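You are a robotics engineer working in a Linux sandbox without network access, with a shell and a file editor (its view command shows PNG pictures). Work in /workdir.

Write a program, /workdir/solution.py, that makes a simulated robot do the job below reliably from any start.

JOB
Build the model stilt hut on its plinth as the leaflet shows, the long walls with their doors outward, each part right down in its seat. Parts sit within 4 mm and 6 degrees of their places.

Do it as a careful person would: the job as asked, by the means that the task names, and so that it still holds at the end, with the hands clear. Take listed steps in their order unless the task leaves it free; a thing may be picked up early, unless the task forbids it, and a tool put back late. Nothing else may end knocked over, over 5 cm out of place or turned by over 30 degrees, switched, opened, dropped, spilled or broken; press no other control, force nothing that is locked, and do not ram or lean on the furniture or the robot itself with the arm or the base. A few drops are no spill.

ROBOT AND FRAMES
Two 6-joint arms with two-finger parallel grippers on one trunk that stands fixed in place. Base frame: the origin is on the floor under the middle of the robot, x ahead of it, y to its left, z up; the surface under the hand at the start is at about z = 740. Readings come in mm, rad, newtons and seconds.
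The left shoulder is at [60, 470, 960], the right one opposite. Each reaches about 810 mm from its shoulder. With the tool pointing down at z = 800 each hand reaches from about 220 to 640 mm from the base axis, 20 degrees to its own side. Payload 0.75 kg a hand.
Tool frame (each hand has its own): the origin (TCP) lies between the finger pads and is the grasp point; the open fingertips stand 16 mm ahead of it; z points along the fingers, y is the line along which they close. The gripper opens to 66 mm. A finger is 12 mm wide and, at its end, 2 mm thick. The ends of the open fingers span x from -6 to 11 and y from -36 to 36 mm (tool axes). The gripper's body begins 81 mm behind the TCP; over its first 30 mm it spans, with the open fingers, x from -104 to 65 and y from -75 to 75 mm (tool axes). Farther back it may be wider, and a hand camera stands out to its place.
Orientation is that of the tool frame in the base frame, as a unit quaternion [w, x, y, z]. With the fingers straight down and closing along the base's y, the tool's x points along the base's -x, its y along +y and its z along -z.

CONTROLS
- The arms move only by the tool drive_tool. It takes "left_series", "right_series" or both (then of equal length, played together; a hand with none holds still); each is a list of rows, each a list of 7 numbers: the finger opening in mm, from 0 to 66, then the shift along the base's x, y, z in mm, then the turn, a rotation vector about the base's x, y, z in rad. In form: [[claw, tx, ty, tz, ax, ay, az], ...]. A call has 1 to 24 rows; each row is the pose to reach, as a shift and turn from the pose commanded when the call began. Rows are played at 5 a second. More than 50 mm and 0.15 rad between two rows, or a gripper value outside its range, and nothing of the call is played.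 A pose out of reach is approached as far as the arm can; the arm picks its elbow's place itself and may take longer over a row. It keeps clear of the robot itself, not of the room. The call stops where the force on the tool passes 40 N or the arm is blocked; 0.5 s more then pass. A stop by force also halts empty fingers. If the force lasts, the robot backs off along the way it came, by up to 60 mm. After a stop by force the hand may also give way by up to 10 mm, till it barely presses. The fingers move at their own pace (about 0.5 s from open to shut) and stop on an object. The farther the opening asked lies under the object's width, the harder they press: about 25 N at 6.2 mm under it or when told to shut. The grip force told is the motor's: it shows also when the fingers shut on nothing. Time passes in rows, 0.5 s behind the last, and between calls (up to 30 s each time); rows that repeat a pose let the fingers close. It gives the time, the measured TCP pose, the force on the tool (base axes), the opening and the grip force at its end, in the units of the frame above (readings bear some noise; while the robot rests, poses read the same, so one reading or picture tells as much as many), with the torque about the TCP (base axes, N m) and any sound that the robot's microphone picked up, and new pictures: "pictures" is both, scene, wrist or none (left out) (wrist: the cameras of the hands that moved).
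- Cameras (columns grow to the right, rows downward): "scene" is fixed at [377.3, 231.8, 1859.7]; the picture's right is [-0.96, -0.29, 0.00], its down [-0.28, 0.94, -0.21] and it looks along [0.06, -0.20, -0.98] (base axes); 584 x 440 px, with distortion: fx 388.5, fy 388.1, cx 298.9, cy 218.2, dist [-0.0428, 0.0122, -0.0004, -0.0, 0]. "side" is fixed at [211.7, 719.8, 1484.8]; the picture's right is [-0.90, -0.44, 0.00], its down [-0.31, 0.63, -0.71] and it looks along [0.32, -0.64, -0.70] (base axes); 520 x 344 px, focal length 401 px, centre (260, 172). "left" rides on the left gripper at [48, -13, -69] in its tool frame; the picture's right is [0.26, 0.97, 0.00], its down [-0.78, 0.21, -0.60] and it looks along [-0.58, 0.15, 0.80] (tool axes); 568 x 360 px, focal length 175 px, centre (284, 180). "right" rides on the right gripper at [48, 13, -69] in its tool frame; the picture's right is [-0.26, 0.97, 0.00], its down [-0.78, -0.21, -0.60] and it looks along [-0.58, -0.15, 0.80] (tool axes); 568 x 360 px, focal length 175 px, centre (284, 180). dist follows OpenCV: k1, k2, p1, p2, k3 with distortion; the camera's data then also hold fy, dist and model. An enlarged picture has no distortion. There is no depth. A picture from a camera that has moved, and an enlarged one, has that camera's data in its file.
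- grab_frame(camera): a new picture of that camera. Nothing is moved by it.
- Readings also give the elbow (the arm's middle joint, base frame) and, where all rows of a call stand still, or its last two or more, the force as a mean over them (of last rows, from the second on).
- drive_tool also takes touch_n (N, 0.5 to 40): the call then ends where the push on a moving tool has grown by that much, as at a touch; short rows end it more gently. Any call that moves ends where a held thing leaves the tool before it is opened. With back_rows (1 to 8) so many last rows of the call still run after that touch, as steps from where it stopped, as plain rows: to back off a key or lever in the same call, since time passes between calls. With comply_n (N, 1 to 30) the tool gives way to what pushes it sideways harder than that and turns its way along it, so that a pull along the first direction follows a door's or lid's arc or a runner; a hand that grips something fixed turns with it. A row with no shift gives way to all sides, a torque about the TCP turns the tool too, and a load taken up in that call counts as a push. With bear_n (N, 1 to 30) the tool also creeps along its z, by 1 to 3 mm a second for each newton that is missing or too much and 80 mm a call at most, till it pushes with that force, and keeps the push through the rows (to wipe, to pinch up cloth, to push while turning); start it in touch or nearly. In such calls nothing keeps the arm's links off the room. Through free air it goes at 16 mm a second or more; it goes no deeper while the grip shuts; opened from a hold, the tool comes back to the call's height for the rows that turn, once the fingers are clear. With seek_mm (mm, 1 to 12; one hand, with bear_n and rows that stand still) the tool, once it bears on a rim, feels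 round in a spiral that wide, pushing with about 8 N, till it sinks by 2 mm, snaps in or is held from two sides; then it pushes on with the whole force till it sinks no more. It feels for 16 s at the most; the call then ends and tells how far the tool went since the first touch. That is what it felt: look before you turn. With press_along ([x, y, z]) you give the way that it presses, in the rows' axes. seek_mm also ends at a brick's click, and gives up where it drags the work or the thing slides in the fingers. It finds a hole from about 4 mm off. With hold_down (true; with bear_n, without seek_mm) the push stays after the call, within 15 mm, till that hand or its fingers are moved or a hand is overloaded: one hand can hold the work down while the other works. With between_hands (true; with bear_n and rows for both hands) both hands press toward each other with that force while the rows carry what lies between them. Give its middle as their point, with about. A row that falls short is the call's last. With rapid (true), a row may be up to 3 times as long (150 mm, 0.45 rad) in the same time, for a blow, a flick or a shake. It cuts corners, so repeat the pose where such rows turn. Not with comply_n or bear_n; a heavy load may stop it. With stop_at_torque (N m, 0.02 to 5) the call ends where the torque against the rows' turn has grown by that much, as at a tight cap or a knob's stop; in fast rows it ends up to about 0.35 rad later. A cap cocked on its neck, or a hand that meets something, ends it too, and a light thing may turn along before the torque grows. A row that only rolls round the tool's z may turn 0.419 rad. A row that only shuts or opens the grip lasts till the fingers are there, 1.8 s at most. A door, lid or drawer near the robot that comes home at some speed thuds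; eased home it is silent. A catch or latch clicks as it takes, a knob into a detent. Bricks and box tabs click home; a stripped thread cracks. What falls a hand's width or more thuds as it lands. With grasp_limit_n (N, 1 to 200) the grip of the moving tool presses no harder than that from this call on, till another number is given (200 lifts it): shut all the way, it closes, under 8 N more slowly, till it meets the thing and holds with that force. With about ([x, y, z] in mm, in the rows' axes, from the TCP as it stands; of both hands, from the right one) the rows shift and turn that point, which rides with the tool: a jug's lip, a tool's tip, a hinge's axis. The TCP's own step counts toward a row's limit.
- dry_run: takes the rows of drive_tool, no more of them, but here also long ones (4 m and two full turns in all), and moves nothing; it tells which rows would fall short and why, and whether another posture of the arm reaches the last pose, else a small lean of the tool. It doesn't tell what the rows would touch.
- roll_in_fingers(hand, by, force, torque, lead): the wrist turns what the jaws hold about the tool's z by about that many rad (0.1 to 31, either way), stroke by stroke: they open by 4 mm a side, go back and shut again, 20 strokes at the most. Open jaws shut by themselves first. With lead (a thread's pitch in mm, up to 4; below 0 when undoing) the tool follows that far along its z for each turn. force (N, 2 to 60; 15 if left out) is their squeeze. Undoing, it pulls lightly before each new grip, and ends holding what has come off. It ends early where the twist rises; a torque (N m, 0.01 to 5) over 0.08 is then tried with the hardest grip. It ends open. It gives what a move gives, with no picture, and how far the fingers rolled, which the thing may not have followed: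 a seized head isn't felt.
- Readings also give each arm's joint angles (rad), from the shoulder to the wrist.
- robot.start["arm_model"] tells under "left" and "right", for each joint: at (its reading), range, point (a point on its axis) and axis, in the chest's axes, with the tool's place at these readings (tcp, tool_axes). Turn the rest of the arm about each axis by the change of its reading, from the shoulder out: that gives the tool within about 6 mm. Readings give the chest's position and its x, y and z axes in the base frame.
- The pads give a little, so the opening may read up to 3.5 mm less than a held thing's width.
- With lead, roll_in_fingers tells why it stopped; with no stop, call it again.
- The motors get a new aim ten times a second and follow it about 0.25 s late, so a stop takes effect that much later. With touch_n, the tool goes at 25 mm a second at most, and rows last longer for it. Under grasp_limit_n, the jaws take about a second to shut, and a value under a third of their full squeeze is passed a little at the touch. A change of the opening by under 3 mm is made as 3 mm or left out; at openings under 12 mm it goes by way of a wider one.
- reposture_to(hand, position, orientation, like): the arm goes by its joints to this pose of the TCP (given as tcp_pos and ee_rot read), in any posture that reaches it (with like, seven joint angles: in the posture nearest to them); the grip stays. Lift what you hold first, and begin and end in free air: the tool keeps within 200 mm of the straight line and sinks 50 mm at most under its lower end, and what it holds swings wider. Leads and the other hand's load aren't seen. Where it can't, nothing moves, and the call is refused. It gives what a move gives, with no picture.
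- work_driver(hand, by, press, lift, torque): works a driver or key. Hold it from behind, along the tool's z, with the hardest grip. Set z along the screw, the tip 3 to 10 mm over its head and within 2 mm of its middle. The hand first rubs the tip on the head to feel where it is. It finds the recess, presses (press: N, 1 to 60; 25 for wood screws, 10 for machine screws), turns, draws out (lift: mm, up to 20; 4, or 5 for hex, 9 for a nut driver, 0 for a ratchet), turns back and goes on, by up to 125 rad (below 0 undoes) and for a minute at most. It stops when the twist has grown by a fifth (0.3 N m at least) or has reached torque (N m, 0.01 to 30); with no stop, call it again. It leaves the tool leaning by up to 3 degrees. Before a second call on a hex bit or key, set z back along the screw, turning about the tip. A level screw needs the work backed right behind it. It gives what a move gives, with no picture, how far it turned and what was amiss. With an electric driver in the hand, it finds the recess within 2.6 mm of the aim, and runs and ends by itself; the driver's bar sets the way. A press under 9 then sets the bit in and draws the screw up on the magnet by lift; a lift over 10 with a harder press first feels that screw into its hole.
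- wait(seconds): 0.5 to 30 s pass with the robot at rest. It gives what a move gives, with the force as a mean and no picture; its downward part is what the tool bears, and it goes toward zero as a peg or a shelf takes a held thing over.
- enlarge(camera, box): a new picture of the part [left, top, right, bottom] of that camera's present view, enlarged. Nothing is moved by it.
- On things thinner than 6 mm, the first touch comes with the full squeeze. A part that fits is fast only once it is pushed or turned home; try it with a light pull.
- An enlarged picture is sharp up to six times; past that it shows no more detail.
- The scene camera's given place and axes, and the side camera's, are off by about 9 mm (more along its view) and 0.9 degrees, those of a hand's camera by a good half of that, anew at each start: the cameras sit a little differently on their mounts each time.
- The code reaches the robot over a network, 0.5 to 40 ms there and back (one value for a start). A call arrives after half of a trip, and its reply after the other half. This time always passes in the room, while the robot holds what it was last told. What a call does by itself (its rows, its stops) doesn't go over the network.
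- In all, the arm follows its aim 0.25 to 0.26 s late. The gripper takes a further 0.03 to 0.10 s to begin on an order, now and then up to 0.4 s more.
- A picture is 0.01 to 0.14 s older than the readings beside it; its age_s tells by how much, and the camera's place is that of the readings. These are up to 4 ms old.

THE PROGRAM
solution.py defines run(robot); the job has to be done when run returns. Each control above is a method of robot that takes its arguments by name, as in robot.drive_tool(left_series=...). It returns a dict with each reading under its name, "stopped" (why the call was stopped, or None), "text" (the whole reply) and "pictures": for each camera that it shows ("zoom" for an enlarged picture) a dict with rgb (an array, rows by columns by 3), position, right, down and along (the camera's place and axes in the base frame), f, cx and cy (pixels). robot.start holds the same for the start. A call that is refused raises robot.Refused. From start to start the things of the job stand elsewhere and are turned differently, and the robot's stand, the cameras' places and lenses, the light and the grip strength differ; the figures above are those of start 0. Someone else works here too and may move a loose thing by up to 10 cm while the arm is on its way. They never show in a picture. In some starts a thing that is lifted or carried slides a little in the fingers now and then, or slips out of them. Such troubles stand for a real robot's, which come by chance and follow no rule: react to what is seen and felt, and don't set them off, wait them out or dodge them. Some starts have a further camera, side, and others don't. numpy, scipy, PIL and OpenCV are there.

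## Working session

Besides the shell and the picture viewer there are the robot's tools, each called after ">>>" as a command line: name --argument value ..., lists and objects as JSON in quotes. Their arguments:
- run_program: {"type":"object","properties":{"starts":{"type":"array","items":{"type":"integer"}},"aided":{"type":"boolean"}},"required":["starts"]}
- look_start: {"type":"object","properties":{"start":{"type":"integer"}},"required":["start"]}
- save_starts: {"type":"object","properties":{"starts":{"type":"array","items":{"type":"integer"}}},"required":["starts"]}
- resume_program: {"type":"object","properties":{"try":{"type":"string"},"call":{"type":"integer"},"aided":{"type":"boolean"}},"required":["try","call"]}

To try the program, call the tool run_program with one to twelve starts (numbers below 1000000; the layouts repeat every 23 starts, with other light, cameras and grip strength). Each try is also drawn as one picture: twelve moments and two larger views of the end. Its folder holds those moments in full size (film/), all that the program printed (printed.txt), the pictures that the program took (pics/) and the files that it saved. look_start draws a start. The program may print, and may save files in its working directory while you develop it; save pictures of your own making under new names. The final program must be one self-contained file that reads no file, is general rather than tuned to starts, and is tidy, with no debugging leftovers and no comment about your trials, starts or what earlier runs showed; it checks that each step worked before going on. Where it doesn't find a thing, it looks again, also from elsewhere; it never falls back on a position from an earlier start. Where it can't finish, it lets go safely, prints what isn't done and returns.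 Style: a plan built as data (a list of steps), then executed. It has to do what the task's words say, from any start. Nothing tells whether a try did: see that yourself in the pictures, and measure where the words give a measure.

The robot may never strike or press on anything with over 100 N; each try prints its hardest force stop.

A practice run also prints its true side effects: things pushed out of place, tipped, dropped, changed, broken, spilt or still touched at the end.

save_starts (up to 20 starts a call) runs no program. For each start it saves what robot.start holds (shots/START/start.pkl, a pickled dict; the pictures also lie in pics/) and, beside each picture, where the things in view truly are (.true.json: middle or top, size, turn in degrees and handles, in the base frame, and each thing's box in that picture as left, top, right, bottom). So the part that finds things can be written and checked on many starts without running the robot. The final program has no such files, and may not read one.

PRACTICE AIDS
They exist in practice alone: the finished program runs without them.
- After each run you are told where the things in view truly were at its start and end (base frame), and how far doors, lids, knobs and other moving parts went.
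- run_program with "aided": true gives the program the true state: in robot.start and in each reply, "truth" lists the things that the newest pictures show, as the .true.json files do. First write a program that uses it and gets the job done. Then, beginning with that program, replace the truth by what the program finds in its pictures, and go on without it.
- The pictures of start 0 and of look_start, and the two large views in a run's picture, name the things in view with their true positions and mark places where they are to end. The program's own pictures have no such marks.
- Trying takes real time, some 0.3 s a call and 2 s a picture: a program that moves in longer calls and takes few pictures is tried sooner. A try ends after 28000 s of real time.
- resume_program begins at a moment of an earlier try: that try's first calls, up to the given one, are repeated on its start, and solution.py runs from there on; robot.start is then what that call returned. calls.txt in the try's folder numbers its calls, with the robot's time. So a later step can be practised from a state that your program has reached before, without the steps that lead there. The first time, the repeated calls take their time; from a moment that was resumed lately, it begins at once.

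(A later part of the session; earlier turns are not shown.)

```bash
cd /workdir; cat dev/m9_hand.py | head -c 29900
```

```text
from m8_plan import *
# ---------------------------------------------------------------- what one hand can do

FIRM, SOFT = 200, 1
DROOP = 16.0


def eased(first, last, rows):
    """So many steps between two sets of joint angles, shorter ones at both ends."""
    steps = np.minimum(np.minimum(np.arange(1, rows + 3), np.arange(rows + 2, 0, -1)), 3)
    return list(first + np.outer(np.cumsum(steps) / steps.sum(), last - first))


def overlap(part, tool):
    """How far the fingertips reach down past the top of a part."""
    return part.corners[:, 2].max() - placed_fingers(tool[None], [20])[0, :, 2].min()


class Opening:
    """Where a seat's opening may truly be, sideways of where it is seen, given the tries that have missed it."""

    GUESSES = np.array([(x, y, 0) for x in range(-9, 10) for y in range(-9, 10)]) / 3

    def __init__(self, seat):
        self.gates, self.push, self.inside = seat.gates, seat.push, seat.gates[-1][0] - 3.2
        self.odds = (1 + np.square(self.GUESSES).sum(1) / 4) ** -3

    def passes(self, offsets, play):
        return 1 / (1 + np.square((self.GUESSES - offsets[..., None, :])[..., :2] / play).sum(-1) ** 2)

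    def likeliest(self):
        return self.GUESSES[(math.prod(self.passes(self.GUESSES, play) for _, play in self.gates) @ self.odds).argmax()]

    def missed(self, offset, height):
        """Takes in that a try at an offset has ended at a height; tells whether one of the gates accounts for that."""
        if height > self.gates[0][0] + 3:
            return False
        for level, play in self.gates:
            through = height < level - 2.2 and level > self.gates[-1][0]
            self.odds *= 0.1 + (self.passes(offset, play) if through else 1 - self.passes(offset, play))
            if not through:
                return True


class Hand(Arm):
    def __init__(self, site, name):
        super().__init__(site.robot, name)
        self.site, self.held, self.squeeze, self.agreement = site, None, FIRM, 1.0
        self.parking = self.aimed((80, 250, 1080), -85, 0, 0)

    def aimed(self, position, heading, tilt, roll):
        """A tool pose given for the left hand, in degrees, mirrored for the right one."""
        s = self.side
        return pose(np.multiply(position, (1, s, 1)), rot_z(s * heading * DEG) @ rot_y(math.pi - tilt * DEG) @ rot_z(s * roll * DEG))

    def relief(self, *without):
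        return Relief([thing for thing in self.site.things if thing is not self.held and thing not in without] + [PLATFORM])

    def intrusion(self, relief, tools, margin, opening=0.0, droop=1.0):
        """By how much the hand and what it holds, which may slide down by so much, would have to rise to be clear at each pose."""
        need = hand_lift(relief, self, tools, np.full(len(tools), max(self.width, opening)), margin)
        if self.held:
            need = np.maximum(need, relief.lift(placed(tools @ self.held.local, self.held.shape.start), margin, droop))
        return need

    # ---- moving

    def send(self, commands, **options):
        stopped = super().send(commands, **options)
        if self.held and self.width < 3:
            part, self.held = self.held, None
            self.site.forget(part)
            raise Trouble(f"the {part.name} has slipped out of the fingers")
        return stopped

    def crossing(self, first, last):
        tools = [self.kinematics.forward(q) for q in np.linspace(first, last, 9)]
        gaps = np.array([gap_between(a, b) for a, b in zip(tools, tools[1:])])
        pace = max(np.linalg.norm(gaps[:, :3], axis=1).max() / 42, np.linalg.norm(gaps[:, 3:], axis=1).max() / 0.125)
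        return eased(first, last, math.ceil(8 * pace))

    def route(self, goal, opening):
        """Joint angles that lead up, and those that lead across and down to a pose, no higher than it takes to clear everything."""
        relief, ends = self.relief(), (self.hand.world, goal)
        for level in np.arange(min(end[2, 3] for end in ends), 1150, 12):
            rises = [np.linspace(0, h, math.ceil(h / 14) + 1) for h in (max(level - end[2, 3], 0) for end in ends)]
            up, down = (np.array([lifted(self, end, h) for h in rise]) for end, rise in zip(ends, rises))
            first, last = (np.clip(self.joints(leg), LOWEST, HIGHEST) for leg in (up, down))
            across = self.crossing(first[-1], last[-1])
            tools = np.array([self.truth.tool(q) for q in np.linspace(first[-1], last[-1], 2 * len(across))])
            drawn_in = [tool for tool in down if norm(tool[:2, 3] - goal[:2, 3]) > 2]
            if (self.intrusion(relief, tools, 12, opening, DROOP).max() < -8
                    and (not drawn_in or self.intrusion(relief, np.array(drawn_in), 2, opening).max() < 0)):
                return [*first[1:], *first[1:][-1:]], [*across, *last[1:][-1:], *last[-2::-1]]
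        raise Trouble("there is no free way for the hand")

    def travel(self, goal, opening=None):
        """Goes to a pose over all that stands in between; the fingers take a new opening once they are up."""
        opening = self.opening if opening is None else float(np.clip(opening, 0, WIDEST))
        (up, onward), self.bias = self.route(goal, opening), np.eye(4)
        if up and opening != self.opening:
            self.unhindered(self.follow(up))
            up = []
        self.opening = opening
        self.unhindered(self.follow(up + onward, hold=1))
        if self.astray:
            self.repost(self.commanded)

    def unhindered(self, stopped):
        if stopped:
            raise Trouble(f"the {self.name} hand was stopped on its way")

    def move(self, goal, pace=5.0, learn=True):
        """Moves the tool along a straight line, by so many mm a row."""
        start = self.hand.world
        gap = gap_between(start, goal)
        count = math.ceil(max(norm(gap[:3]) / pace, norm(gap[3:]) / 0.05, 0.1))
        self.unhindered(self.follow([self.joints(blend(start, goal, (i + 1) / count)) for i in range(count)], learn))

    def rise(self, height):
        self.move(lifted(self, self.hand.world, height), learn=False)

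    def care(self, points):
        """How much each shift and turn of the tool matters when these points of it have to meet their places."""
        return 1 / np.array([0.4, 0.4, 1.2, 0.7 * DEG, 0.7 * DEG, min(0.8 * DEG, 0.8 / (norm(points[0] - points[-1]) + 1))])

    def miss(self, goal, points):
        return np.linalg.norm((apply(goal, points) - apply(self.hand.world, points))[:, :2], axis=1).max()

    def hover(self, goal, points, within, tries=4):
        """Creeps down to a pose till some points of the tool lie near enough to their places sideways."""
        while tries > 0:
            above = self.hand.world[2, 3] - goal[2, 3]
            if self.miss(goal, points) < within and -1.5 < above < 1.5:
                return
            self.unhindered(self.creep(raised(goal, max(0.45 * above * (above > 5), above - 14)), points.mean(0), self.care(points)))
            tries -= above < 5 or self.hand.world[2, 3] - goal[2, 3] > max(0.85 * above, above - 6)
            note("  hover", self.miss(goal, points), self.hand.world[2, 3] - goal[2, 3])  # dev

    def lower(self, goal, points, past=0.0, push=6.5):
        """Goes down in short steps to a pose or so far past it; tells how far above it the hand has come to rest."""
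        above = aim = self.hand.world[2, 3] - goal[2, 3]
        for _ in range(30):
            if above < 0.7 - past or above - aim >= push or aim <= -past - 3.5:
                break
            before, aim = above, max(min(aim, above) - 3.0, min(-past, aim - 1.5))
            stopped = self.creep(raised(goal, aim), points.mean(0), self.care(points) * (1, 1, 2, 1, 1, 1), learn=False)
            above = self.hand.world[2, 3] - goal[2, 3]
            note("  lower", aim, apply(self.hand.world, points.mean(0)) - apply(goal, points.mean(0)), gap_between(goal, self.hand.world)[3:] / DEG, np.array(self.reply[self.name + "_contact_force"]), stopped)  # dev
            if stopped:
                break
            if above > before + 1:
                aim = above
        return above

    def haul(self, shift):
        """Drags what the fingers hold across the table, leading the soft joints by the pull that it takes."""
        start, way, pull = self.hand.world, unit(shift), 3 * unit(shift)
        for _ in range(int(norm(shift) / 2) + 20):
            done = (self.hand.world[:3, 3] - start[:3, 3]) @ way
            if done > norm(shift) - 1.5 or norm(pull) > 22 or self.width < 3:
                break
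            goal = shifted(start, min(done + 4, norm(shift)) * way)
            q = self.joints(goal)
            lead = self.slack.leads(q, np.sign(self.joints(shifted(goal, way)) - q), 0.0)
            self.unhindered(self.send([q + lead + pull @ self.kinematics.jacobian(q)[:3] / STIFFNESS] * 2))
            pull += np.clip(0.25 * (goal[:3, 3] - self.hand.world[:3, 3]), -1, 1)
            note("  haul", done, pull, gap_between(goal, self.hand.world) * [1, 1, 1, 57, 57, 57], self.width, np.array(self.reply[self.name + "_contact_force"]))  # dev
        self.relax()

    def sweep(self, shift):
        """Pushes a light thing along with the fingertips and leaves it."""
        for step in (shift, -8 * unit(shift)):
            self.move(shifted(self.hand.world, step), learn=False)
        self.rise(60)

    def relax(self):
        """Stops pushing on what the hand touches."""
        self.send([self.q + self.slack.leads(self.q, np.zeros(6), self.commanded - self.q)])

    def set_opening(self, opening):
        self.opening = float(np.clip(opening, 0, WIDEST))
        self.send([self.commanded] * 2)

    def set_squeeze(self, newtons):
        if newtons != self.squeeze:
            self.squeeze = newtons
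            self.send([self.commanded] * 4, grasp_limit_n=newtons)

    def park(self):
        if norm(self.hand.world[:3, 3] - self.parking[:3, 3]) > 60:
            self.travel(self.parking)

    # ---- looking

    def look(self, point, sought, *doubts):
        """Corrects the poses of the hand, of the things near a point and, within the first doubt that will do, of the sought one.

        Tells how well the sought one's edges agree, and notes other things whose edges don't."""
        site = self.site
        shots = [site.hand_shot(self), site.hand_shot(self, point, 2.2)]
        known = [thing for thing in site.things if thing.name != "leaflet" and thing is not sought
                 and norm(thing.middle - point) < 170 + thing.shape.radius]
        others, given = site.things + self.fingers + [site.table], {thing: thing.local for thing in known + [sought]}
        free = {self.hand: spread(1.2, 0.3)}
        for thing in known:
            if thing.parent is None:
                free[thing] = planar(thing, 1.0, 0.3) if thing is site.plinth else planar(thing, 2.0, 2.0)
            elif thing is not self.held:
                thing.local, free[thing] = thing.home, spread(0.5, 0.5, 0.3, 0.6)
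        if known:
            Fit([(shots[0], known)], free, others).settle((6,))
        best = (-1.0,)
        for doubt in doubts:
            sought.local = given[sought]
            alone = Fit([(shot, [sought]) for shot in shots], {sought: doubt}, others, 3.0)
            support = alone.search((4.0, 2.0), 400, 200).settle((5, 3)).support(sought)[0]
            note("  alone", support, twist_between(given[sought], sought.local) * [1, 1, 1, 57, 57, 57])  # dev
            if support > best[0] + 0.06:
                best = support, sought.local, doubt
            if support > 0.9:
                break
        sought.local = given[sought]
        fit = Fit([(shot, known + [sought]) for shot in shots], {**free, sought: best[2]}, others)
        sought.local = best[1]
        support = fit.settle((4, 3)).support(sought)[0]
        sought.vote = hue_vote(shots[1], sought, others)
        support *= sought.vote > -0.65
        show("look", fit)  # dev
        note("  each", [(t.name, t.parent is site.plinth, round(float(s), 2), int(n)) for t in known for s, n in [fit.support(t)] if n > 10 and s < 0.65])  # dev
        amiss = [thing for thing in known for share, count in [fit.support(thing)] if count > 40 and share < 0.35]
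        plain = [thing for thing in known for share, count in [fit.support(thing)] if count > 150 and share > 0.85]
        site.suspects = [thing for thing in site.suspects if thing not in amiss + plain] + amiss
        for thing in amiss + [sought] * int(support < 0.45):
            thing.local = given[thing]
        seen, sought.doubt, self.agreement = self.hand.local, fit.covariance(sought), fit.support(*known)[0]
        if fit.support(*known, sought)[0] > 0.55:
            self.truth.learn(self.q, self.camera.world, fit.covariance(self.hand) + spread(0.7, 0.15))
            self.bias = inverse(self.truth.tool(self.q)) @ seen
        self.update()
        note("  look", sought.name, np.array(fit.support(sought)), "vote", sought.vote, "all", np.array(fit.support(*known)), "bias", twist_between(np.eye(4), self.bias) * [1, 1, 1, 57, 57, 57], "sd", np.sqrt(np.diag(fit.covariance(sought))) * [1, 1, 1, 57, 57, 57])  # dev
        return support

    def behold(self, part, point, doubt):
        """Looks at a part that rests somewhere and may be so far off its pose, or askew; tells whether it is there."""
        doubts = spread(0.7, 0.7), spread(0.7, 0.7, 0.3, doubt)
        if part.parent is None:
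            near, far = planar(part, 1.5, 1.5), (doubt, 1.2 * doubt)
            doubts = near, planar(part, *far), near + lengthwise(part, 20), planar(part, *far, 0.7 * doubt, 1.3 * doubt)
        part.support = self.look(point, part, *doubts)
        if part.name == "deck" and part.support > 0.55:
            if wrong_way_up(self.site.hand_shot(self, part.middle, 2.2), part, self.site.things + self.fingers):
                part.local = part.local @ pose((0, 0, DECK_TOP), rot_y(math.pi))
                note("  OVERTURNED")  # dev
        part.home, part.sure = part.local, part.support > 0.55
        return part.sure

    def plain_view(self, tool):
        """A pose with a free way to this one in which the held part stands out well against what lies behind it."""
        part, site = self.held, self.site
        tools = np.array([lifted(self, shifted(tool, (x, y, 0)), z) for z in (0, 25) for x in (0, -24, 24) for y in (0, -24, 24)])
        relief, fair = self.relief(), np.isfinite(strain(self, tools))
        for share, margin in ((0, 7), (0.25, 6), (0.5, 4), (0.75, 2)):
            fair &= self.intrusion(relief, tools + share * (raised(tool, -4) - tools), margin) < 0
        shot = Shot(site.lenses[self.name], self.camera)
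        outline = Outline(shot, [part], self.fingers)
        pixels = np.vstack([outline.pixel + step * outline.across for step in (-7, -3, 3, 7)])
        best = np.inf, tools[0]
        for option in tools[fair] if len(pixels) else ():
            shot.frame = Frame(option @ self.camera.local)
            behind = Hits(shot, [thing for thing in site.things if thing is not part], pixels).material
            alike = (behind != UNKNOWN) & (abs(PALETTE[behind] - PALETTE[part.shape.solids[0].material]).max(1) < 40)
            best = min(best, (alike.mean() + 0.0005 * norm(option[:3, 3] - tool[:3, 3]), option), key=lambda item: item[0])
        note("  view", best[1][:3, 3] - tool[:3, 3], fair.sum())  # dev
        return best[1]

    # ---- taking and putting

    def free_opening(self, relief, tool, width, most):
        """The widest opening up to so much over a width at which the fingers keep clear at a pose."""
        for extra in np.arange(most, 5, -2.0):
            opening = min(width + extra, WIDEST)
            if relief.lift(placed_fingers(tool[None], [opening]), 3, 0.0)[0] < 0:
                return opening
        return min(width + 5, WIDEST)

    def close_on(self, thing, entry, width, over):
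        """Comes down from so far above a tool pose, given in a thing's frame, and shuts the fingers on so much of a width."""
        relief, pads = self.relief(thing), PAD_MIDDLE[None]
        opening = self.free_opening(relief, thing.world @ entry, width, 21)
        self.travel(lifted(self, thing.world @ entry, over + 22), opening)
        for doubt, height in ((5.0, over + 6), (1.5, min(over, 7))):
            if not self.behold(thing, apply(thing.world @ entry, PAD_MIDDLE), doubt):
                raise Trouble(f"the {thing.name} isn't where it was")
            if np.isinf(rate_tools(self, self.relief(thing), (thing.world @ entry)[None], np.array([width + 7]), 20, 2.5, 0.4)[0][0]):
                raise Trouble(f"there is no room to take the {thing.name} this way")
            self.hover(raised(thing.world @ entry, height), pads, 1.5)
        if self.lower(thing.world @ entry, pads) > 3:
            raise Trouble(f"the fingers don't get down to the {thing.name}")
        self.set_opening(0)
        note("  gripped", self.width, width, twist_between(thing.world @ entry, self.hand.world))  # dev
        if not -4.5 < self.width - width < 2.5:
            self.set_opening(opening)
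            raise Trouble(f"the fingers don't hold the {thing.name}")

    def get_beside(self, thing, tool, opening):
        """Brings the fingers down beside a thing, to a tool pose given in its frame."""
        self.travel(lifted(self, thing.world @ tool, 45), opening)
        if not self.behold(thing, apply(thing.world @ tool, TIP), 5.0):
            raise Trouble(f"the {thing.name} isn't where it was")
        self.hover(raised(thing.world @ tool, 18), TIP[None], 1.5)
        if self.lower(thing.world @ tool, TIP[None]) > 3:
            raise Trouble(f"the fingers don't get down beside the {thing.name}")

    def pick(self, part, grasp, entry, width):
        self.close_on(part, entry, width, overlap(part, part.world @ entry))
        off = twist_between(part.world @ entry, self.hand.world) * (1, 0, 1, 0, 1, 0)
        self.held, part.parent, part.local = part, self.hand, inverse(grasp @ nudge(off))
        part.doubt = self.play(0.7, 1.5, 0.3, 0.6) * (1 if np.allclose(grasp, entry) else 6)
        part.was = part.local  # dev
        self.rise(20)

    def play(self, shift, turn, across=0.1, askew=0.2):
        """The covariance of the held part's pose if it slides and turns so much between the pads."""
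        sizes = [shift, across, shift, askew * DEG, turn * DEG, askew * DEG]
        spin = spread(0.0, turn * (self.held.name == "flag"), 0.0, 0.0)
        return carried(np.diag(np.square(sizes)), inverse(self.held.local) @ pose(PAD_MIDDLE)) + spin

    def holding(self, place):
        """The tool pose that puts the held part at a place."""
        return place @ inverse(self.held.local)

    def see_hold(self, *plays):
        """Finds how the part sits in the fingers now, having moved there by any of so many mm and degrees; tells whether it could."""
        part = self.held
        doubts = [part.doubt + self.play(*play) for play in plays]
        seen = self.look(apply(part.world, part.shape.middle * (1, 1, 0.3)), part, *doubts) > 0.45
        note("  in hand", twist_between(part.was, part.local) * [1, 1, 1, 57, 57, 57])  # dev
        return seen

    def check_hold(self, *plays):
        if not self.see_hold(*plays):
            raise Trouble(f"the {self.held.name} doesn't sit in the fingers as it should")
        if self.site.plinth in self.site.suspects:
            raise Trouble("the plinth isn't where it was")

    def bring(self, place):
        """Carries the held part to over a place and looks how it sits in the fingers."""
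        self.travel(self.plain_view(lifted(self, self.holding(place), 16)))
        self.check_hold((0.1, 0.2), (4, 10), (12, 3))

    def headroom(self, place, rise, spare):
        """How far over a place the held part has to be let go, for lack of room for the hand, if that is no more than can be spared."""
        (cost,), (least,) = rate_tools(self, self.relief(), self.holding(place)[None], np.array([self.width + 5]), rise, spare, 0.4)
        if np.isinf(cost):
            raise Trouble(f"there is no room to set the {self.held.name} down as it is held")
        return least

    def align(self, aim, feet, within):
        """Brings these points of the held part just over their places, in the pose that aim tells as the pictures show it."""
        self.move(lifted(self, self.holding(aim()), 12))
        self.hover(self.holding(raised(aim(), 6)), apply(self.held.local, feet), 2 * within, 2)
        self.check_hold((0.05, 0.1, 0.03, 0.05), (3, 6))
        self.hover(self.holding(raised(aim(), 2.2)), apply(self.held.local, feet), within)

    def sink(self, place, feet, past=0.0, push=6.5):
        """Lowers the held part to a place; tells how far above it it has come to rest."""
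        return self.lower(self.holding(place), apply(self.held.local, feet), past, push)

    def peck(self, place, feet, opening):
        """Tries the held part on a seat, each time where its opening most likely is; tells how far above the place it ends."""
        part, inside = self.held, opening.inside
        for attempt in range(6):
            aim = place @ pose(opening.likeliest())
            if attempt:
                self.rise(2.5)
                self.hover(self.holding(raised(aim, max(height + 2.2, inside + 5))), apply(part.local, feet), 0.6, 3)
            height = self.sink(raised(aim, inside), feet, 0.0, opening.push) + inside
            offset = (apply(inverse(place) @ part.world, feet) - feet).mean(0)
            note("  peck", opening.likeliest()[:2], offset, height)  # dev
            if height < inside + 1.5 or not opening.missed(offset, height):
                break
        return height

    def release(self):
        part = self.held
        self.relax()
        self.held = None
        part.attach(None)
        self.let_go(part)

    def let_go(self, part):
        self.set_opening(self.free_opening(self.relief(part), self.hand.world, self.width + 0.5, 17))
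        self.set_squeeze(FIRM)
        if part.name == "flag" and not clear_of_itself("flag", part.world, (inverse(part.world) @ self.hand.world)[None], [self.width])[0]:
            self.move(self.hand.world @ DRAWN_BACK, learn=False)
        self.rise(overlap(part, self.hand.world) + 8)

    def put_down(self, place, tilt):
        """Sets the held part down at a place, where it is to sink back from a tilt."""
        part, middle = self.held, self.held.shape.middle[None]
        self.bring(place)
        self.headroom(place, 20, 2.5)
        self.align(lambda: place, middle, 2.5)
        above = self.sink(place, middle, 1.5)
        note("  rests", above)  # dev
        self.release()
        part.local, part.tumbled = place @ inverse(tilt), False
        if not self.behold(part, part.middle, 3.0 + 4 * lean_of(tilt)):
            raise Trouble(f"the {part.name} hasn't stayed where it was put")

    def feel_down(self, place):
        """Puts the held part down by touch, where it may not be seen well."""
        part = self.held
        self.travel(lifted(self, self.holding(place), 45))
        self.see_hold((0.5, 1), (4, 10), (10, 25, 1, 3))
        self.move(lifted(self, self.holding(place), 25))
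        self.sink(place, part.shape.middle[None], 10.0)
        self.release()
        part.local, part.sure = place, False

    def press(self, part, touch):
        """Pushes a part down to its home with the shut fingertips; touch is their pose in its frame."""
        self.travel(lifted(self, part.world @ touch, 25), 0.0)
        self.look(apply(part.world @ touch, TIP), part, spread(0.7, 0.7, 1, 1))
        self.hover(raised(part.world @ touch, 3), TIP[None], 1.2)
        rise = apply(part.local @ touch, TIP)[2] - apply(part.home @ touch, TIP)[2]
        above = self.lower(raised(part.world @ touch, -rise), TIP[None], 1.0, 5.5)
        note("  pressed", rise, above)  # dev
        self.rise(20)
        self.set_opening(30)
```

```bash
cd /workdir; cat dev/m11_build.py | head -c 29900
```

```text
from m10_choose import *
# ---------------------------------------------------------------- the job

TOUR = [((380, 300, 960), -30, 0, 0), ((420, 120, 950), -45, 25, 80), ((470, 200, 960), 0, 30, -100),
        ((400, 60, 950), -80, 30, 0), ((450, 250, 950), -20, 20, 160)]
SEARCH = [((480, 260, 960), 0, 0, 0), ((480, 260, 960), -90, 0, 0), ((400, 330, 960), 90, 0, 0), ((330, 230, 1000), -40, 0, 180),
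          ((470, 60, 1000), -60, 25, 90)]
TALLEST = TABLE_Z + 125
UNWEDGED = 3.5  # how much higher a fingertip stays over the gap between two parts, lest it sticks in it


class Builder:
    def __init__(self, robot):
        self.site = Site(robot)
        self.hands = [Hand(self.site, name) for name in ("left", "right")]
        self.planner, self.stages = Planner(self.site, self.hands), leaflet_stages()
        self.seats, self.hauled = [seat for stage in self.stages for seat in stage], np.eye(4)
        self.laid = self.vain_searches = 0

    def use(self, hand):
        for other in self.hands:
            if other is not hand:
                other.park()
        return hand

    @property
    def loose(self):
        return [part for part in self.site.named(*KIT) if part.parent is not self.site.plinth]

    # ---- finding out where things are

    def survey(self):
        for hand in self.hands:
            hand.repost(hand.joints(hand.parking))
        self.site.things.clear()
        self.site.first_survey()
        return True

    def calibrate(self, hand):
        self.use(hand).travel(hand.aimed((400, 330, 1000), -20, 0, 0))
        sightings = 0
        for opening in (30, WIDEST):
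            hand.set_opening(opening)
            self.site.sight_fingers(hand)
        for view in TOUR:
            hand.travel(hand.aimed(*view))
            sightings += self.site.sight_room(hand)
        return sightings >= 3

    def go_to_see(self, part):
        """Takes a hand to where its camera has a good and new view of a part; tells which, if any."""
        def worth(option):
            hand, tool = option
            camera = Frame(tool @ hand.camera.local)
            shown = Outline(Shot(self.site.lenses[hand.name], camera), [part], self.site.things).weight.sum()
            return shown * min(norm(camera.world[:3, 3] - hand.camera.world[:3, 3]), 70)

        top = np.r_[part.middle[:2], max(part.corners[:, 2].max() + 30, TALLEST)]
        hand, tool = max(self.planner.pointings(top, (0, 40, 90, 150), 50, 10), key=worth, default=(None, None))
        if hand:
            self.use(hand).travel(tool, 50)
        return hand

    def examine(self):
        """Takes a close look at the doubtful parts and sets aside those that aren't clearly there."""
        for part in [part for part in self.loose if not part.sure]:
            hand = self.go_to_see(part)
            note("== examine", part.name, part.world[:3, 3])  # dev
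            least = 0.62 if abs(part.world[2] - STANDING[2]).max() < 0.01 else 0.72
            if not (hand and hand.behold(part, part.middle, 5.0) and part.support > least):
                note("  refuted")  # dev
                self.site.forget(part)
                self.site.refuted.append(part)

    def take_stock(self):
        """Brings the map up to date: from above and then, for what that doesn't show, with the hands' cameras."""
        site = self.site
        self.use(None)
        tints = site.panorama("scene", site.scene)
        site.follow_plinth(tints)
        site.check(tints)
        site.suspects = [thing for thing in site.suspects if thing.parent is site.plinth]
        for _ in range(3):
            site.complete(tints)
            refuted = len(site.refuted)
            self.examine()
            if len(site.refuted) == refuted:
                break
        for hand, view in itertools.product(self.hands, SEARCH) if self.vain_searches < 3 else ():
            if not site.whole:
                tool = hand.aimed(*view)
                self.use(hand).travel(lifted(hand, tool, max(hand.intrusion(hand.relief(), tool[None], 12, WIDEST)[0] + 30, 0)), WIDEST)
                note("== search", hand.name, view)  # dev
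                if site.sight_room(hand):
                    site.complete(site.panorama(hand.name, Frame(hand.camera.world)), hand.fingers)
                    self.examine()
        site.reinstate()
        self.vain_searches = 0 if site.whole else self.vain_searches + 1

    def empty_hands(self):
        for hand in self.hands:
            hand.set_squeeze(FIRM)
            hand.relax()
            if hand.held:
                hand.feel_down(self.planner.refuge(hand))
            elif hand.opening < hand.width - 2:
                hand.set_opening(hand.width + 8)

    def regroup(self):
        self.empty_hands()
        self.take_stock()

    def find_parts(self):
        self.take_stock()
        return True

    # ---- moving the plinth

    @property
    def origin(self):
        """Where the plinth would stand had the robot not moved it."""
        return self.site.plinth.world @ inverse(self.hauled)

    def clearances(self, rooms, but=()):
        """Carries that take loose parts out of these rooms."""
        parts = [part for part in self.loose if part.parent is None and part not in but and any(common_area(part, room) for room in rooms)]
        parts.sort(key=lambda part: min(norm(part.middle - room.middle) for room in rooms))
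        return (self.planner.aside(part, rooms) for part in parts)

    def slide_plinth(self, hand, point, shift, gap=0.0):
        """Takes a point of the plinth along with a hand that is at it, or so far from it, and keeps count of how far it has gone."""
        plinth, way = self.site.plinth, unit(shift)
        origin, before, start = self.origin, plinth.world, hand.hand.world[:3, 3] + gap * way
        try:
            hand.haul(shift + gap * way)
        finally:
            plinth.local = dragged(before, point, (hand.hand.world[:3, 3] - start) * (1, 1, 0))
            self.hauled = inverse(origin) @ plinth.world
        if gap:
            hand.move(shifted(hand.hand.world, -gap * way), learn=False)
        hand.let_go(plinth)
        self.take_stock()
        self.hauled = inverse(origin) @ plinth.world
        note("  hauled", gap_between(self.origin, plinth.world) * [1, 1, 1, 57, 57, 57])  # dev

    def drag(self, haul):
        note("== HAUL", haul.hand.name, "cost", haul.cost, "tilt", lean_of(-haul.grasp) / DEG, *haul.place, haul.part.world[:3, 3], yaw_of(haul.part.world) / DEG)  # dev
        self.use(haul.hand).close_on(haul.part, haul.grasp, haul.width, 7.0)
        self.slide_plinth(haul.hand, *haul.place)

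    def shove(self, push):
        note("== PUSH", push.hand.name, "cost", push.cost, "tilt", lean_of(-push.grasp) / DEG, push.place)  # dev
        self.use(push.hand).get_beside(push.part, shifted(push.grasp, -8 * unit(push.place @ push.part.world[:3, :3])), WIDEST)
        self.slide_plinth(push.hand, np.zeros(3), push.place, 8.0)

    def draw_plinth_near(self):
        haul = self.planner.nearer(self.origin, self.in_order(self.stages))
        if np.isinf(haul.cost):
            return True
        carries = list(self.clearances(self.planner.swept(*haul.place)))
        if not carries:
            self.drag(haul)
        elif np.isfinite(cheapest(carries).cost):
            self.make(cheapest(carries))
        else:
            raise Trouble("there is no room to draw the plinth nearer")
        return False

    def lay_ready(self):
        """Moves a part early if the hut would later be in the way of taking it or passing it on; tells whether none is left."""
        for seat, parts, things, cost in self.planner.awkward_seats(self.in_order(self.stages))[:4 * (self.laid < 5)]:
            at_once, by_plinth = (cheapest(carries) for carries in zip(*(self.planner.ready(seat, part, things) for part in parts)))
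            note("== ready", seat.label, cost, at_once.cost, by_plinth.cost)  # dev
            if min(at_once.cost, by_plinth.cost + RELAY_COST) < cost - 1:
                self.laid += 1
                if at_once.cost > by_plinth.cost + RELAY_COST:
                    self.make(by_plinth)
                    at_once = self.planner.ready(seat, by_plinth.part, things)[0]
                if np.isfinite(at_once.cost):
                    self.make(at_once)
                return False
        return True

    def return_plinth(self):
        if in_place(self.origin, self.site.plinth.world, 0.94):
            return True
        push = self.planner.homeward(self.origin)
        if np.isinf(push.cost):
            raise Trouble("the plinth can't be taken back")
        self.shove(push)
        return False

    # ---- seating parts

    def guided(self, seat, variant):
        """A seat's place, shifted and turned as the parts that guide it are seen to stand."""
        if not seat.guides:
            return self.site.plinth.world @ variant
        given = np.array([(x, y, variant[2, 3] + seat.depth) for _, (x, y) in seat.guides])
        seen = np.array([apply(guide.part.local @ inverse(guide.part.home), point) for (guide, _), point in zip(seat.guides, given)])
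        turn = rot_z(math.asin(np.cross(unit(given[1] - given[0]), unit(seen[1] - seen[0]))[2]))
        return self.site.plinth.world @ pose((seen.mean(0) - turn @ given.mean(0)) * (1, 1, 0), turn) @ variant

    def insert(self, hand, seat, variant):
        """Sinks the held part into its seat, as deep as the fingers have room for, and lets go once it is seen to be in."""
        part, opening = hand.held, Opening(seat)
        feet = np.array([apply(inverse(variant), (x, y, variant[2, 3])) for _, (x, y) in seat.guides] or [(0, 0, 0)])
        mouth = lambda: raised(self.guided(seat, variant), seat.depth)
        for _ in range(5):
            hand.bring(mouth())
            least = hand.headroom(self.guided(seat, variant), seat.depth + 8, seat.spare)
            lift = max(min(least + UNWEDGED, seat.spare) if least > 2 else least, seat.slide)
            hand.align(mouth, feet, 0.8)
            undisturbed = hand.agreement
            hand.set_squeeze(SOFT if seat.tippy else FIRM)
            place, stop = self.guided(seat, variant), opening.inside if seat.tippy or lift > opening.inside - 2 else lift
            felt = hand.peck(place, feet, opening)
            if felt < opening.inside + 1.5 and stop < opening.inside:
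                felt = hand.sink(raised(place @ pose(opening.likeliest()), lift), feet, 1.5 * (lift == 0)) + lift
            hand.check_hold((0.3, 0.5), (2, 4))
            seen = apply(inverse(self.guided(seat, variant)) @ part.world, feet)
            note("  rests", felt, "seen", (seen - feet).round(1).tolist(), "least", least, "lift", lift)  # dev
            too_deep = least > 2 and felt < min(least + 1, lift - 2)
            tipping = seat.tippy and (abs(seen - feet)[:, :2].max() > 1.8 or hand.agreement < undisturbed - 0.12)
            if max(felt, seen[:, 2].max()) < max(stop + 2, 0.5 * seat.depth) and not too_deep and not tipping:
                break
            hand.rise(seat.depth - felt + 10)
            hand.set_squeeze(FIRM)
        else:
            raise Trouble(f"the {seat.label} doesn't go in")
        if seat.tippy:
            hand.sink(raised(place @ pose(opening.likeliest()), lift), feet, 0.0, seat.push)
        hand.release()
        self.occupy(seat, part, variant)
        self.settle(hand, seat)

    def burdens(self, seat):
        """The filled seats whose parts are guided by this one's or lie over it."""
        return [other for other in self.seats if other.part and (
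            seat in dict(other.guides) or other.place[2, 3] > seat.place[2, 3] and common_area(seat.part, other.part) > 400)]

    def unseat(self, seat):
        """Takes the part of a seat, and those on it, for loose ones again."""
        while self.burdens(seat):
            self.unseat(self.burdens(seat)[0])
        seat.part.attach(None)
        seat.part.sure, seat.part = False, None

    def judge(self, hand, seat):
        """Looks at a seated part: how far it is off sideways and how far it stands proud, as shares of what may be."""
        part = seat.part
        part.local = part.home
        support = part.support = hand.look(part.middle, part, spread(0.7, 0.7, 1, 1), spread(1, 1.5, 6, 4), spread(5, 8, 8, 10))
        off = abs(twist_between(part.home, part.local)) / (2.2, 2.2, 1.8, 3 * DEG, 3 * DEG, 3 * DEG)
        off[5] *= part.name != "stilt"
        note("  seated", support, twist_between(part.home, part.local) * [1, 1, 1, 57, 57, 57])  # dev
        return (off[[0, 1, 5]].max(), off[2:5].max()) if support > (0.66 if seat.tippy else 0.45) else (np.inf, np.inf)

    def trace(self, hand, seat):
        """Finds out which way a part leans that has toppled at its seat."""
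        part = seat.part
        best = part.support, part.local
        for axis, angle in itertools.product(np.eye(3)[:2], (-45, 45, -22, 22)):
            if best[0] < 0.8:
                part.local = raised(part.home, min(seat.depth, 6)) @ pose((0, 0, 0), rot(angle * DEG * axis))
                support = hand.look(part.middle, part, spread(3, 5, 3, 8))
                note("  trace", axis, angle, support, twist_between(part.home, part.local) * [1, 1, 1, 57, 57, 57])  # dev
                best = max(best, (support, part.local), key=lambda item: item[0])
        part.local, part.tumbled = best[1], lean_of(best[1]) > 10 * DEG

    def right(self, seat):
        """Pushes a part upright that leans at its seat; tells with which hand, if any."""
        part, home = seat.part, seat.part.home
        stroke = self.planner.righting(part) if part.tumbled and seat.tippy else NO_CARRY
        if stroke.hand:
            note("== RIGHT", stroke.hand.name, "cost", stroke.cost, stroke.place, stroke.grasp[:3, 3])  # dev
            seat.part = None
            part.attach(None)
            self.use(stroke.hand).get_beside(part, stroke.grasp, stroke.width)
            stroke.hand.sweep(stroke.place)
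            self.occupy(seat, part, home)
        return stroke.hand

    def occupy(self, seat, part, variant):
        part.parent, part.local, part.home, part.tumbled, seat.part = self.site.plinth, variant, variant, False, part

    def settle(self, hand, seat, tries=2):
        """Makes sure, from a second side if in doubt, that a part is right down in its seat; gets it home or takes it for loose."""
        part = seat.part
        for leniency, second in ((1.0, False), (1.2, True), (1.4, False), (1.6, True)):
            if second:
                hand = self.go_to_see(part) or hand
            sideways, proud = self.judge(hand, seat)
            if max(sideways, proud) < leniency and (part.support > 0.6 or leniency > 1):
                return
            if leniency == 1.2 and sideways < 1.6 and not seat.tippy:
                top = apply(part.world, (0, 0, seat.top))
                for hand, tool in self.planner.pointings(top + 5 * UP, (0,), 0, 20)[:1]:
                    self.use(hand).press(part, inverse(part.world) @ raised(tool, -5))
        if part.vote > -0.3:
            self.trace(hand, seat)
            if tries and (hand := self.right(seat)):
                return self.settle(hand, seat, tries - 1)
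        self.unseat(seat)
        raise Trouble(f"the {seat.label} isn't right in its seat")

    def follow_up(self):
        """Sees to the things that a look has found amiss."""
        site = self.site
        if any(thing.parent is not site.plinth for thing in site.suspects if thing in site.things):
            note("== suspects", [thing.name for thing in site.suspects])  # dev
            self.take_stock()
        for seat in self.seats[::-1]:
            if seat.part in site.suspects:
                note("== suspect", seat.label)  # dev
                self.verify(seat)
        site.suspects.clear()

    def verify(self, seat):
        """Goes to look at a seated part; one that lies under others only has to be there."""
        hand = self.go_to_see(seat.part)
        if hand and not self.burdens(seat):
            self.settle(hand, seat)
        elif hand and np.isinf(self.judge(hand, seat)[0]) and seat.part.vote < -0.3:
            self.unseat(seat)
            raise Trouble(f"the {seat.label} has left its seat")

    def in_order(self, stages):
        """The empty seats of these steps of the leaflet, the farther ones of each first."""
        return [seat for stage in stages for seat in sorted(stage, key=lambda seat: -(self.site.plinth.world @ seat.place)[0, 3]) if not seat.part]

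    def due(self):
        """The empty seats of the leaflet's first unfinished step, the parts for them, and the parts that lie on other things."""
        seats = next(seats for stage in self.stages if (seats := self.in_order([stage])))
        litter = [part for part in self.loose if part.parent is None and part.corners[:, 2].min() > TABLE_Z + 8
                  or common_area(part, self.site.plinth) > 150]
        return seats, [part for part in self.loose if part.name in {seat.kind for seat in seats}], sorted(litter, key=lambda part: -part.middle[2])

    def rake(self):
        """Strokes a part that is due, but can't be carried off, to where there is more room; tells whether there was one."""
        _, wanted, litter = self.due()
        stroke = cheapest(self.planner.stroke(part) for part in litter + wanted if part.parent is None and not self.planner.aside(part).hand)
        if stroke.hand:
            note("== RAKE", stroke.part.name, stroke.hand.name, "cost", stroke.cost, stroke.place)  # dev
            self.use(stroke.hand).get_beside(stroke.part, stroke.grasp, stroke.width)
            stroke.hand.sweep(stroke.place)
            self.site.forget(stroke.part)
            self.take_stock()
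        return stroke.hand is not None

    def next_carry(self):
        """The carry that best furthers the leaflet's first unfinished step; what lies on other things goes first."""
        planner, loose, (seats, wanted, litter) = self.planner, self.loose, self.due()
        fitting = lambda seat, parts: [part for part in parts if part.name == seat.kind]
        hemmed = [part for part in wanted if not planner.takes(part, STANDING, self.hands[0].relief(part), False)]
        around = lambda parts: [Body("room", CLEARING, upright(*part.middle[:2], TABLE_Z)) for part in parts]
        options = itertools.chain(
            (planner.toward(seat, litter) for seat in seats if len(litter) == 1 and fitting(seat, litter)),
            (planner.aside(part) for part in litter),
            (planner.toward(seat, fitting(seat, loose)) for seat in seats),
            self.clearances(around(hemmed), wanted), self.clearances([HANDOVER] + around(wanted), wanted))
        return next((carry for carry in options if np.isfinite(carry.cost)), NO_CARRY)

    def make(self, carry):
        hand = self.use(carry.hand)
        note("==", carry.seat.label if carry.seat else "RELAY " + carry.part.name, hand.name, "cost", carry.cost, "tilt", lean_of(-carry.grasp) / DEG, "at", carry.grasp[:3, 3], "" if np.allclose(carry.grasp, carry.entry) else "LEANED", "" if lean_of(carry.part.world) < 0.1 else "FROM %d TO %d" % (lean_of(carry.part.world) / DEG, lean_of(carry.place) / DEG), "t", max(h.reply["t"] for h in self.hands))  # dev
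        hand.pick(carry.part, carry.grasp, carry.entry, carry.width)
        if carry.seat:
            self.insert(hand, carry.seat, carry.place)
        else:
            hand.put_down(carry.place, carry.tilt)

    def build(self, count):
        """Makes one carry toward having so many parts in their seats; tells whether they are."""
        seated = lambda: sum(seat.part is not None for seat in self.seats) >= count
        self.follow_up()
        if not seated():
            carry = self.next_carry()
            if carry.hand:
                self.make(carry)
            elif not self.rake() and self.draw_plinth_near():
                for part in self.due()[1]:
                    part.sure = False
                raise Trouble(f"no part can be brought to the place of the {self.in_order(self.stages)[0].label}")
        self.follow_up()
        return seated()

    def inspect(self):
        """Looks once more at all that lies on top; tells whether the hut is whole."""
        if not self.build(len(self.seats)):
            return False
        for seat in self.seats:
            if not self.burdens(seat):
                note("== inspect", seat.label)  # dev
                self.verify(seat)
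        self.follow_up()
        return True

    def finish(self):
        self.empty_hands()
        self.use(None)
        return True


Step = collections.namedtuple("Step", "title act arguments")


def make_plan(builder):
    """The steps of the job; each one's act tells whether it is done, and is repeated till it is."""
    plan = [Step("look over the table", builder.survey, ())]
    plan += [Step(f"find out where the {hand.name} hand truly is", builder.calibrate, (hand,)) for hand in builder.hands]
    plan += [Step("find all the parts", builder.find_parts, ()), Step("draw the plinth within reach", builder.draw_plinth_near, ()),
             Step("lay awkward parts ready", builder.lay_ready, ())]
    plan += [Step(f"seat part {i + 1} ({seat.kind})", builder.build, (i + 1,)) for i, seat in enumerate(builder.seats)]
    return plan + [Step("put the plinth back", builder.return_plinth, ()), Step("inspect the hut", builder.inspect, ()),
                   Step("take the hands clear", builder.finish, ())]


def carry_out(builder, step):
    """Repeats a step till it is done, regrouping after any trouble; tells whether it got done."""
    troubles, shaken = 0, False
    for _ in range(30):
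        try:
            if shaken:
                builder.regroup()
            shaken, builder.planner.whim = False, 0.3 * troubles
            if step.act(*step.arguments):
                return True
        except (Trouble, builder.site.robot.Refused) as trouble:
            print(f"{step.title}: {trouble}")
            note("TROUBLE", trouble)  # dev
            troubles, shaken = troubles + 1, bool(builder.site.named("plinth"))
            if troubles > 8:
                break
    return False


def run(robot):
    builder = Builder(robot)
    plan = make_plan(builder)
    for i, step in enumerate(plan):
        if not carry_out(builder, step):
            carry_out(builder, plan[-1])
            print("Not done:", "; ".join(left.title for left in plan[i:-1] or plan[-1:]))
            return
    print("The hut is built.")
```

```bash
cd /workdir; ls runs/080_start218 | head -50 | tr '\n' ' '; grep -n "^STEP\|TROUBLE\|^== \|sound\|thud" runs/080_start218/log.txt | cut -c1-190 | sed -n 1,140p
```

```text
calls.jsonl calls.txt ck00.pkl ck01.pkl ck02.pkl ck03.pkl ck04.pkl ck05.pkl ck06.pkl ck07.pkl ck08.pkl ck09.pkl ck10.pkl ck11.pkl ck12.pkl ck13.pkl ck14.pkl ck15.pkl ck16.pkl ck17.pkl ck18.pkl ck19.pkl ck20.pkl ck21.pkl ck22.pkl ck23.pkl ck24.pkl ck25.pkl ck26.pkl ck27.pkl film film.png fits log.txt pics printed.txt solution.py 1:STEP 0 er_the_table call 0
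16:STEP 1 and_truly_is call 14
29:STEP 2 and_truly_is call 31
42:STEP 3 ll_the_parts call 49
45:== examine end [ 520.62 -241.81  740.  ]
53:== examine end [ 712.27 -339.91  740.  ]
61:STEP 4 within_reach call 68
62:== HAUL right cost 5.75 tilt 12.0 [-24.6 -42.7  24.1] [-41.36   7.29   0.  ] [497.71 -77.13 740.  ] -89.9
96:STEP 5 _parts_ready call 111
97:STEP 6 rt_1_(stilt) call 111
98:== back right stilt right cost 1.7 tilt 32.0 at [-2.2   1.27 45.46]   t 157.8
162:STEP 7 rt_2_(stilt) call 161
163:== back left stilt left cost 1.71 tilt 32.0 at [-1.27  2.2  45.46]   t 219.8
226:STEP 8 rt_3_(stilt) call 211
227:== front right stilt left cost 2.13 tilt 40.0 at [-1.81  3.13 44.98]   t 261.8
284:STEP 9 rt_4_(stilt) call 256
285:== front left stilt left cost 1.09 tilt 23.0 at [-0.91  0.91 45.6 ]   t 301.3
347:STEP 10 art_5_(beam) call 306
348:== RELAY beam left cost 7.5 tilt 12.0 at [ 0.   -0.29 18.38]   t 343.5
395:== right beam right cost 1.75 tilt 32.0 at [ 0.   15.44 16.17]   t 383.7
452:STEP 11 art_6_(beam) call 389
453:== left beam left cost 5.61 tilt 40.0 at [ 0.   35.17 18.66] LEANED  t 436.5
511:STEP 12 art_7_(deck) call 438
512:== back deck board left cost 4.05 tilt 40.0 at [-14.21   0.    18.18]   t 487.9
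568:STEP 13 art_8_(deck) call 482
569:== front deck board left cost 4.84 tilt 23.0 at [22.48  0.   18.8 ]   t 529.4
717:TROUBLE the front deck board isn't right in its seat
720:== examine deck [453.12 -69.95 831.72]
731:== examine deck [601.1  104.86 832.85]
742:== examine deck [602.3  102.03 832.46]
751:! call 588 drive_tool None | left joints allow a turn about the tool's z of: [3.491, -2.443] / heard: thud, thud
752:== search left ((480, 260, 960), 0, 0, 0)
757:== examine deck [576.05 165.85 750.78]
766:== suspect back deck board
835:TROUBLE the back deck board isn't right in its seat
838:== examine deck [506.3  -61.76 826.5 ]
851:== examine deck [657.65 163.11 831.39]
862:== examine deck [665.69 151.86 809.09]
871:== search left ((480, 260, 960), 0, 0, 0)
876:== search left ((480, 260, 960), -90, 0, 0)
881:== search left ((400, 330, 960), 90, 0, 0)
886:== search left ((330, 230, 1000), -40, 0, 180)
891:== examine deck [339.56 264.03 831.63]
900:== search left ((470, 60, 1000), -60, 25, 90)
905:== search right ((480, 260, 960), 0, 0, 0)
910:== search right ((480, 260, 960), -90, 0, 0)
915:== examine deck [705.49 222.63 755.19]
924:== search right ((400, 330, 960), 90, 0, 0)
929:== search right ((330, 230, 1000), -40, 0, 180)
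934:== search right ((470, 60, 1000), -60, 25, 90)
939:== examine deck [688.86 179.23 763.93]
949:== suspect right beam
978:TROUBLE the right beam isn't right in its seat
983:== suspect left beam
1012:TROUBLE the left beam isn't right in its seat
1017:== search left ((480, 260, 960), 0, 0, 0)
1022:== search left ((480, 260, 960), -90, 0, 0)
1027:== search left ((400, 330, 960), 90, 0, 0)
1032:== search left ((330, 230, 1000), -40, 0, 180)
1037:== examine beam [322.22 247.25 776.71]
1045:== RELAY deck left cost 9.74 tilt 23.0 at [54.28  0.   18.8 ]  FROM 19 TO 0 t 1072.2
1103:== RELAY beam left cost 12.43 tilt 144.12 at [0.   7.11 6.02]  FROM 168 TO 89 t 1108.7
1129:TROUBLE the fingers don't hold the beam
1134:== RELAY beam left cost 8.81 tilt 32.0 at [ 0.    2.54 18.66]   t 1140.9
1184:== right beam right cost 1.64 tilt 23.0 at [ 0.   -1.28 18.8 ]   t 1196.4
1245:== RELAY beam left cost 26.1 tilt 90.0 at [-17.55 -16.29   6.85] LEANED FROM 90 TO 89 t 1243.7
1273:TROUBLE the beam has slipped out of the fingers
1277:== RELAY beam left cost 14.59 tilt 90.0 at [17.41 43.54  6.85]  FROM 90 TO 89 t 1269.3
1326:== suspects ['deck']
1329:== left beam left cost 2.11 tilt 40.0 at [ 0.   16.17 15.16]  FROM 90 TO 0 t 1324.4
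1391:== back deck board left cost 3.81 tilt 40.0 at [17.27  0.   15.16]   t 1366.4
1453:== RELAY deck left cost 9.95 tilt 12.0 at [ 0.29  0.   18.38]   t 1413.1
1479:TROUBLE the fingers don't get down to the deck
1482:== RELAY deck left cost 9.95 tilt 0.0 at [-33.8   0.   17.2]   t 1437.2
1527:== front deck board left cost 4.48 tilt 32.0 at [-5.94  0.   16.17]   t 1473.2
1579:STEP 14 art_9_(wall) call 1277
1580:== back long wall right cost 1.11 tilt 23.0 at [-4.97  0.   27.56]   t 1510.8
1650:STEP 15 rt_10_(wall) call 1325
1651:== front long wall right cost 0.56 tilt 12.0 at [ 3.62  0.   28.  ]   t 1551.8
1710:STEP 16 art_11_(end) call 1368
1711:== right end wall right cost 0.99 tilt 12.0 at [ 0.   -0.29 51.18]   t 1589.8
1779:STEP 17 art_12_(end) call 1414
1780:== left end wall right cost 3.83 tilt 40.0 at [ 6.67  0.   53.96]   t 1630.2
1883:STEP 18 13_(railing) call 1484
1884:== right railing right cost 1.41 tilt 0.0 at [ 0.  -2.  41.3]   t 1695.4
1934:STEP 19 14_(railing) call 1520
1935:== left railing right cost 3.59 tilt 32.0 at [ 0.   34.44 40.27]   t 1728.8
2002:STEP 20 rt_15_(roof) call 1573
2003:== right roof half right cost 1.06 tilt 12.0 at [ 0.   -0.29 22.18]   t 1786.5
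2064:STEP 21 rt_16_(roof) call 1618
2065:== left roof half right cost 3.32 tilt 46.0 at [ 7.14  0.   48.12]   t 1833.0
2121:STEP 22 rt_17_(boat) call 1663
2122:== RELAY stairs left cost 7.13 tilt 32.0 at [-13.94   8.66  38.41]   t 1891.5
2164:== stairs left cost 1.54 tilt 23.0 at [  0.   -10.97  21.36]   t 1930.3
2226:STEP 23 _18_(stairs) call 1747
2227:== boat right cost 1.37 tilt 23.0 at [ 0.   -4.97 31.06]   t 1981.9
2294:STEP 24 rt_19_(flag) call 1798
2295:== flagpole left cost 0.58 tilt 12.0 at [-3.62  0.   52.2 ]   t 2033.2
2383:TROUBLE the flagpole isn't right in its seat
2386:== examine flag [368.73  14.9  741.58]
2394:== flagpole left cost 1.46 tilt 32.0 at [-5.94  0.   59.97]   t 2097.7
2516:TROUBLE the flagpole isn't right in its seat
2519:== examine flag [368.42  16.85 750.68]
2527:== flagpole left cost 0.84 tilt 12.0 at [-3.62  0.   52.2 ]   t 2162.3
2596:== suspect front long wall
2604:STEP 25 _plinth_back call 2015
2605:STEP 26 pect_the_hut call 2015
2606:== inspect left railing
2614:== inspect right railing
2622:== inspect left roof half
2630:== inspect right roof half
2645:== inspect boat
2653:== inspect stairs
2661:== inspect flagpole
2667:STEP 27 _hands_clear call 2043
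```

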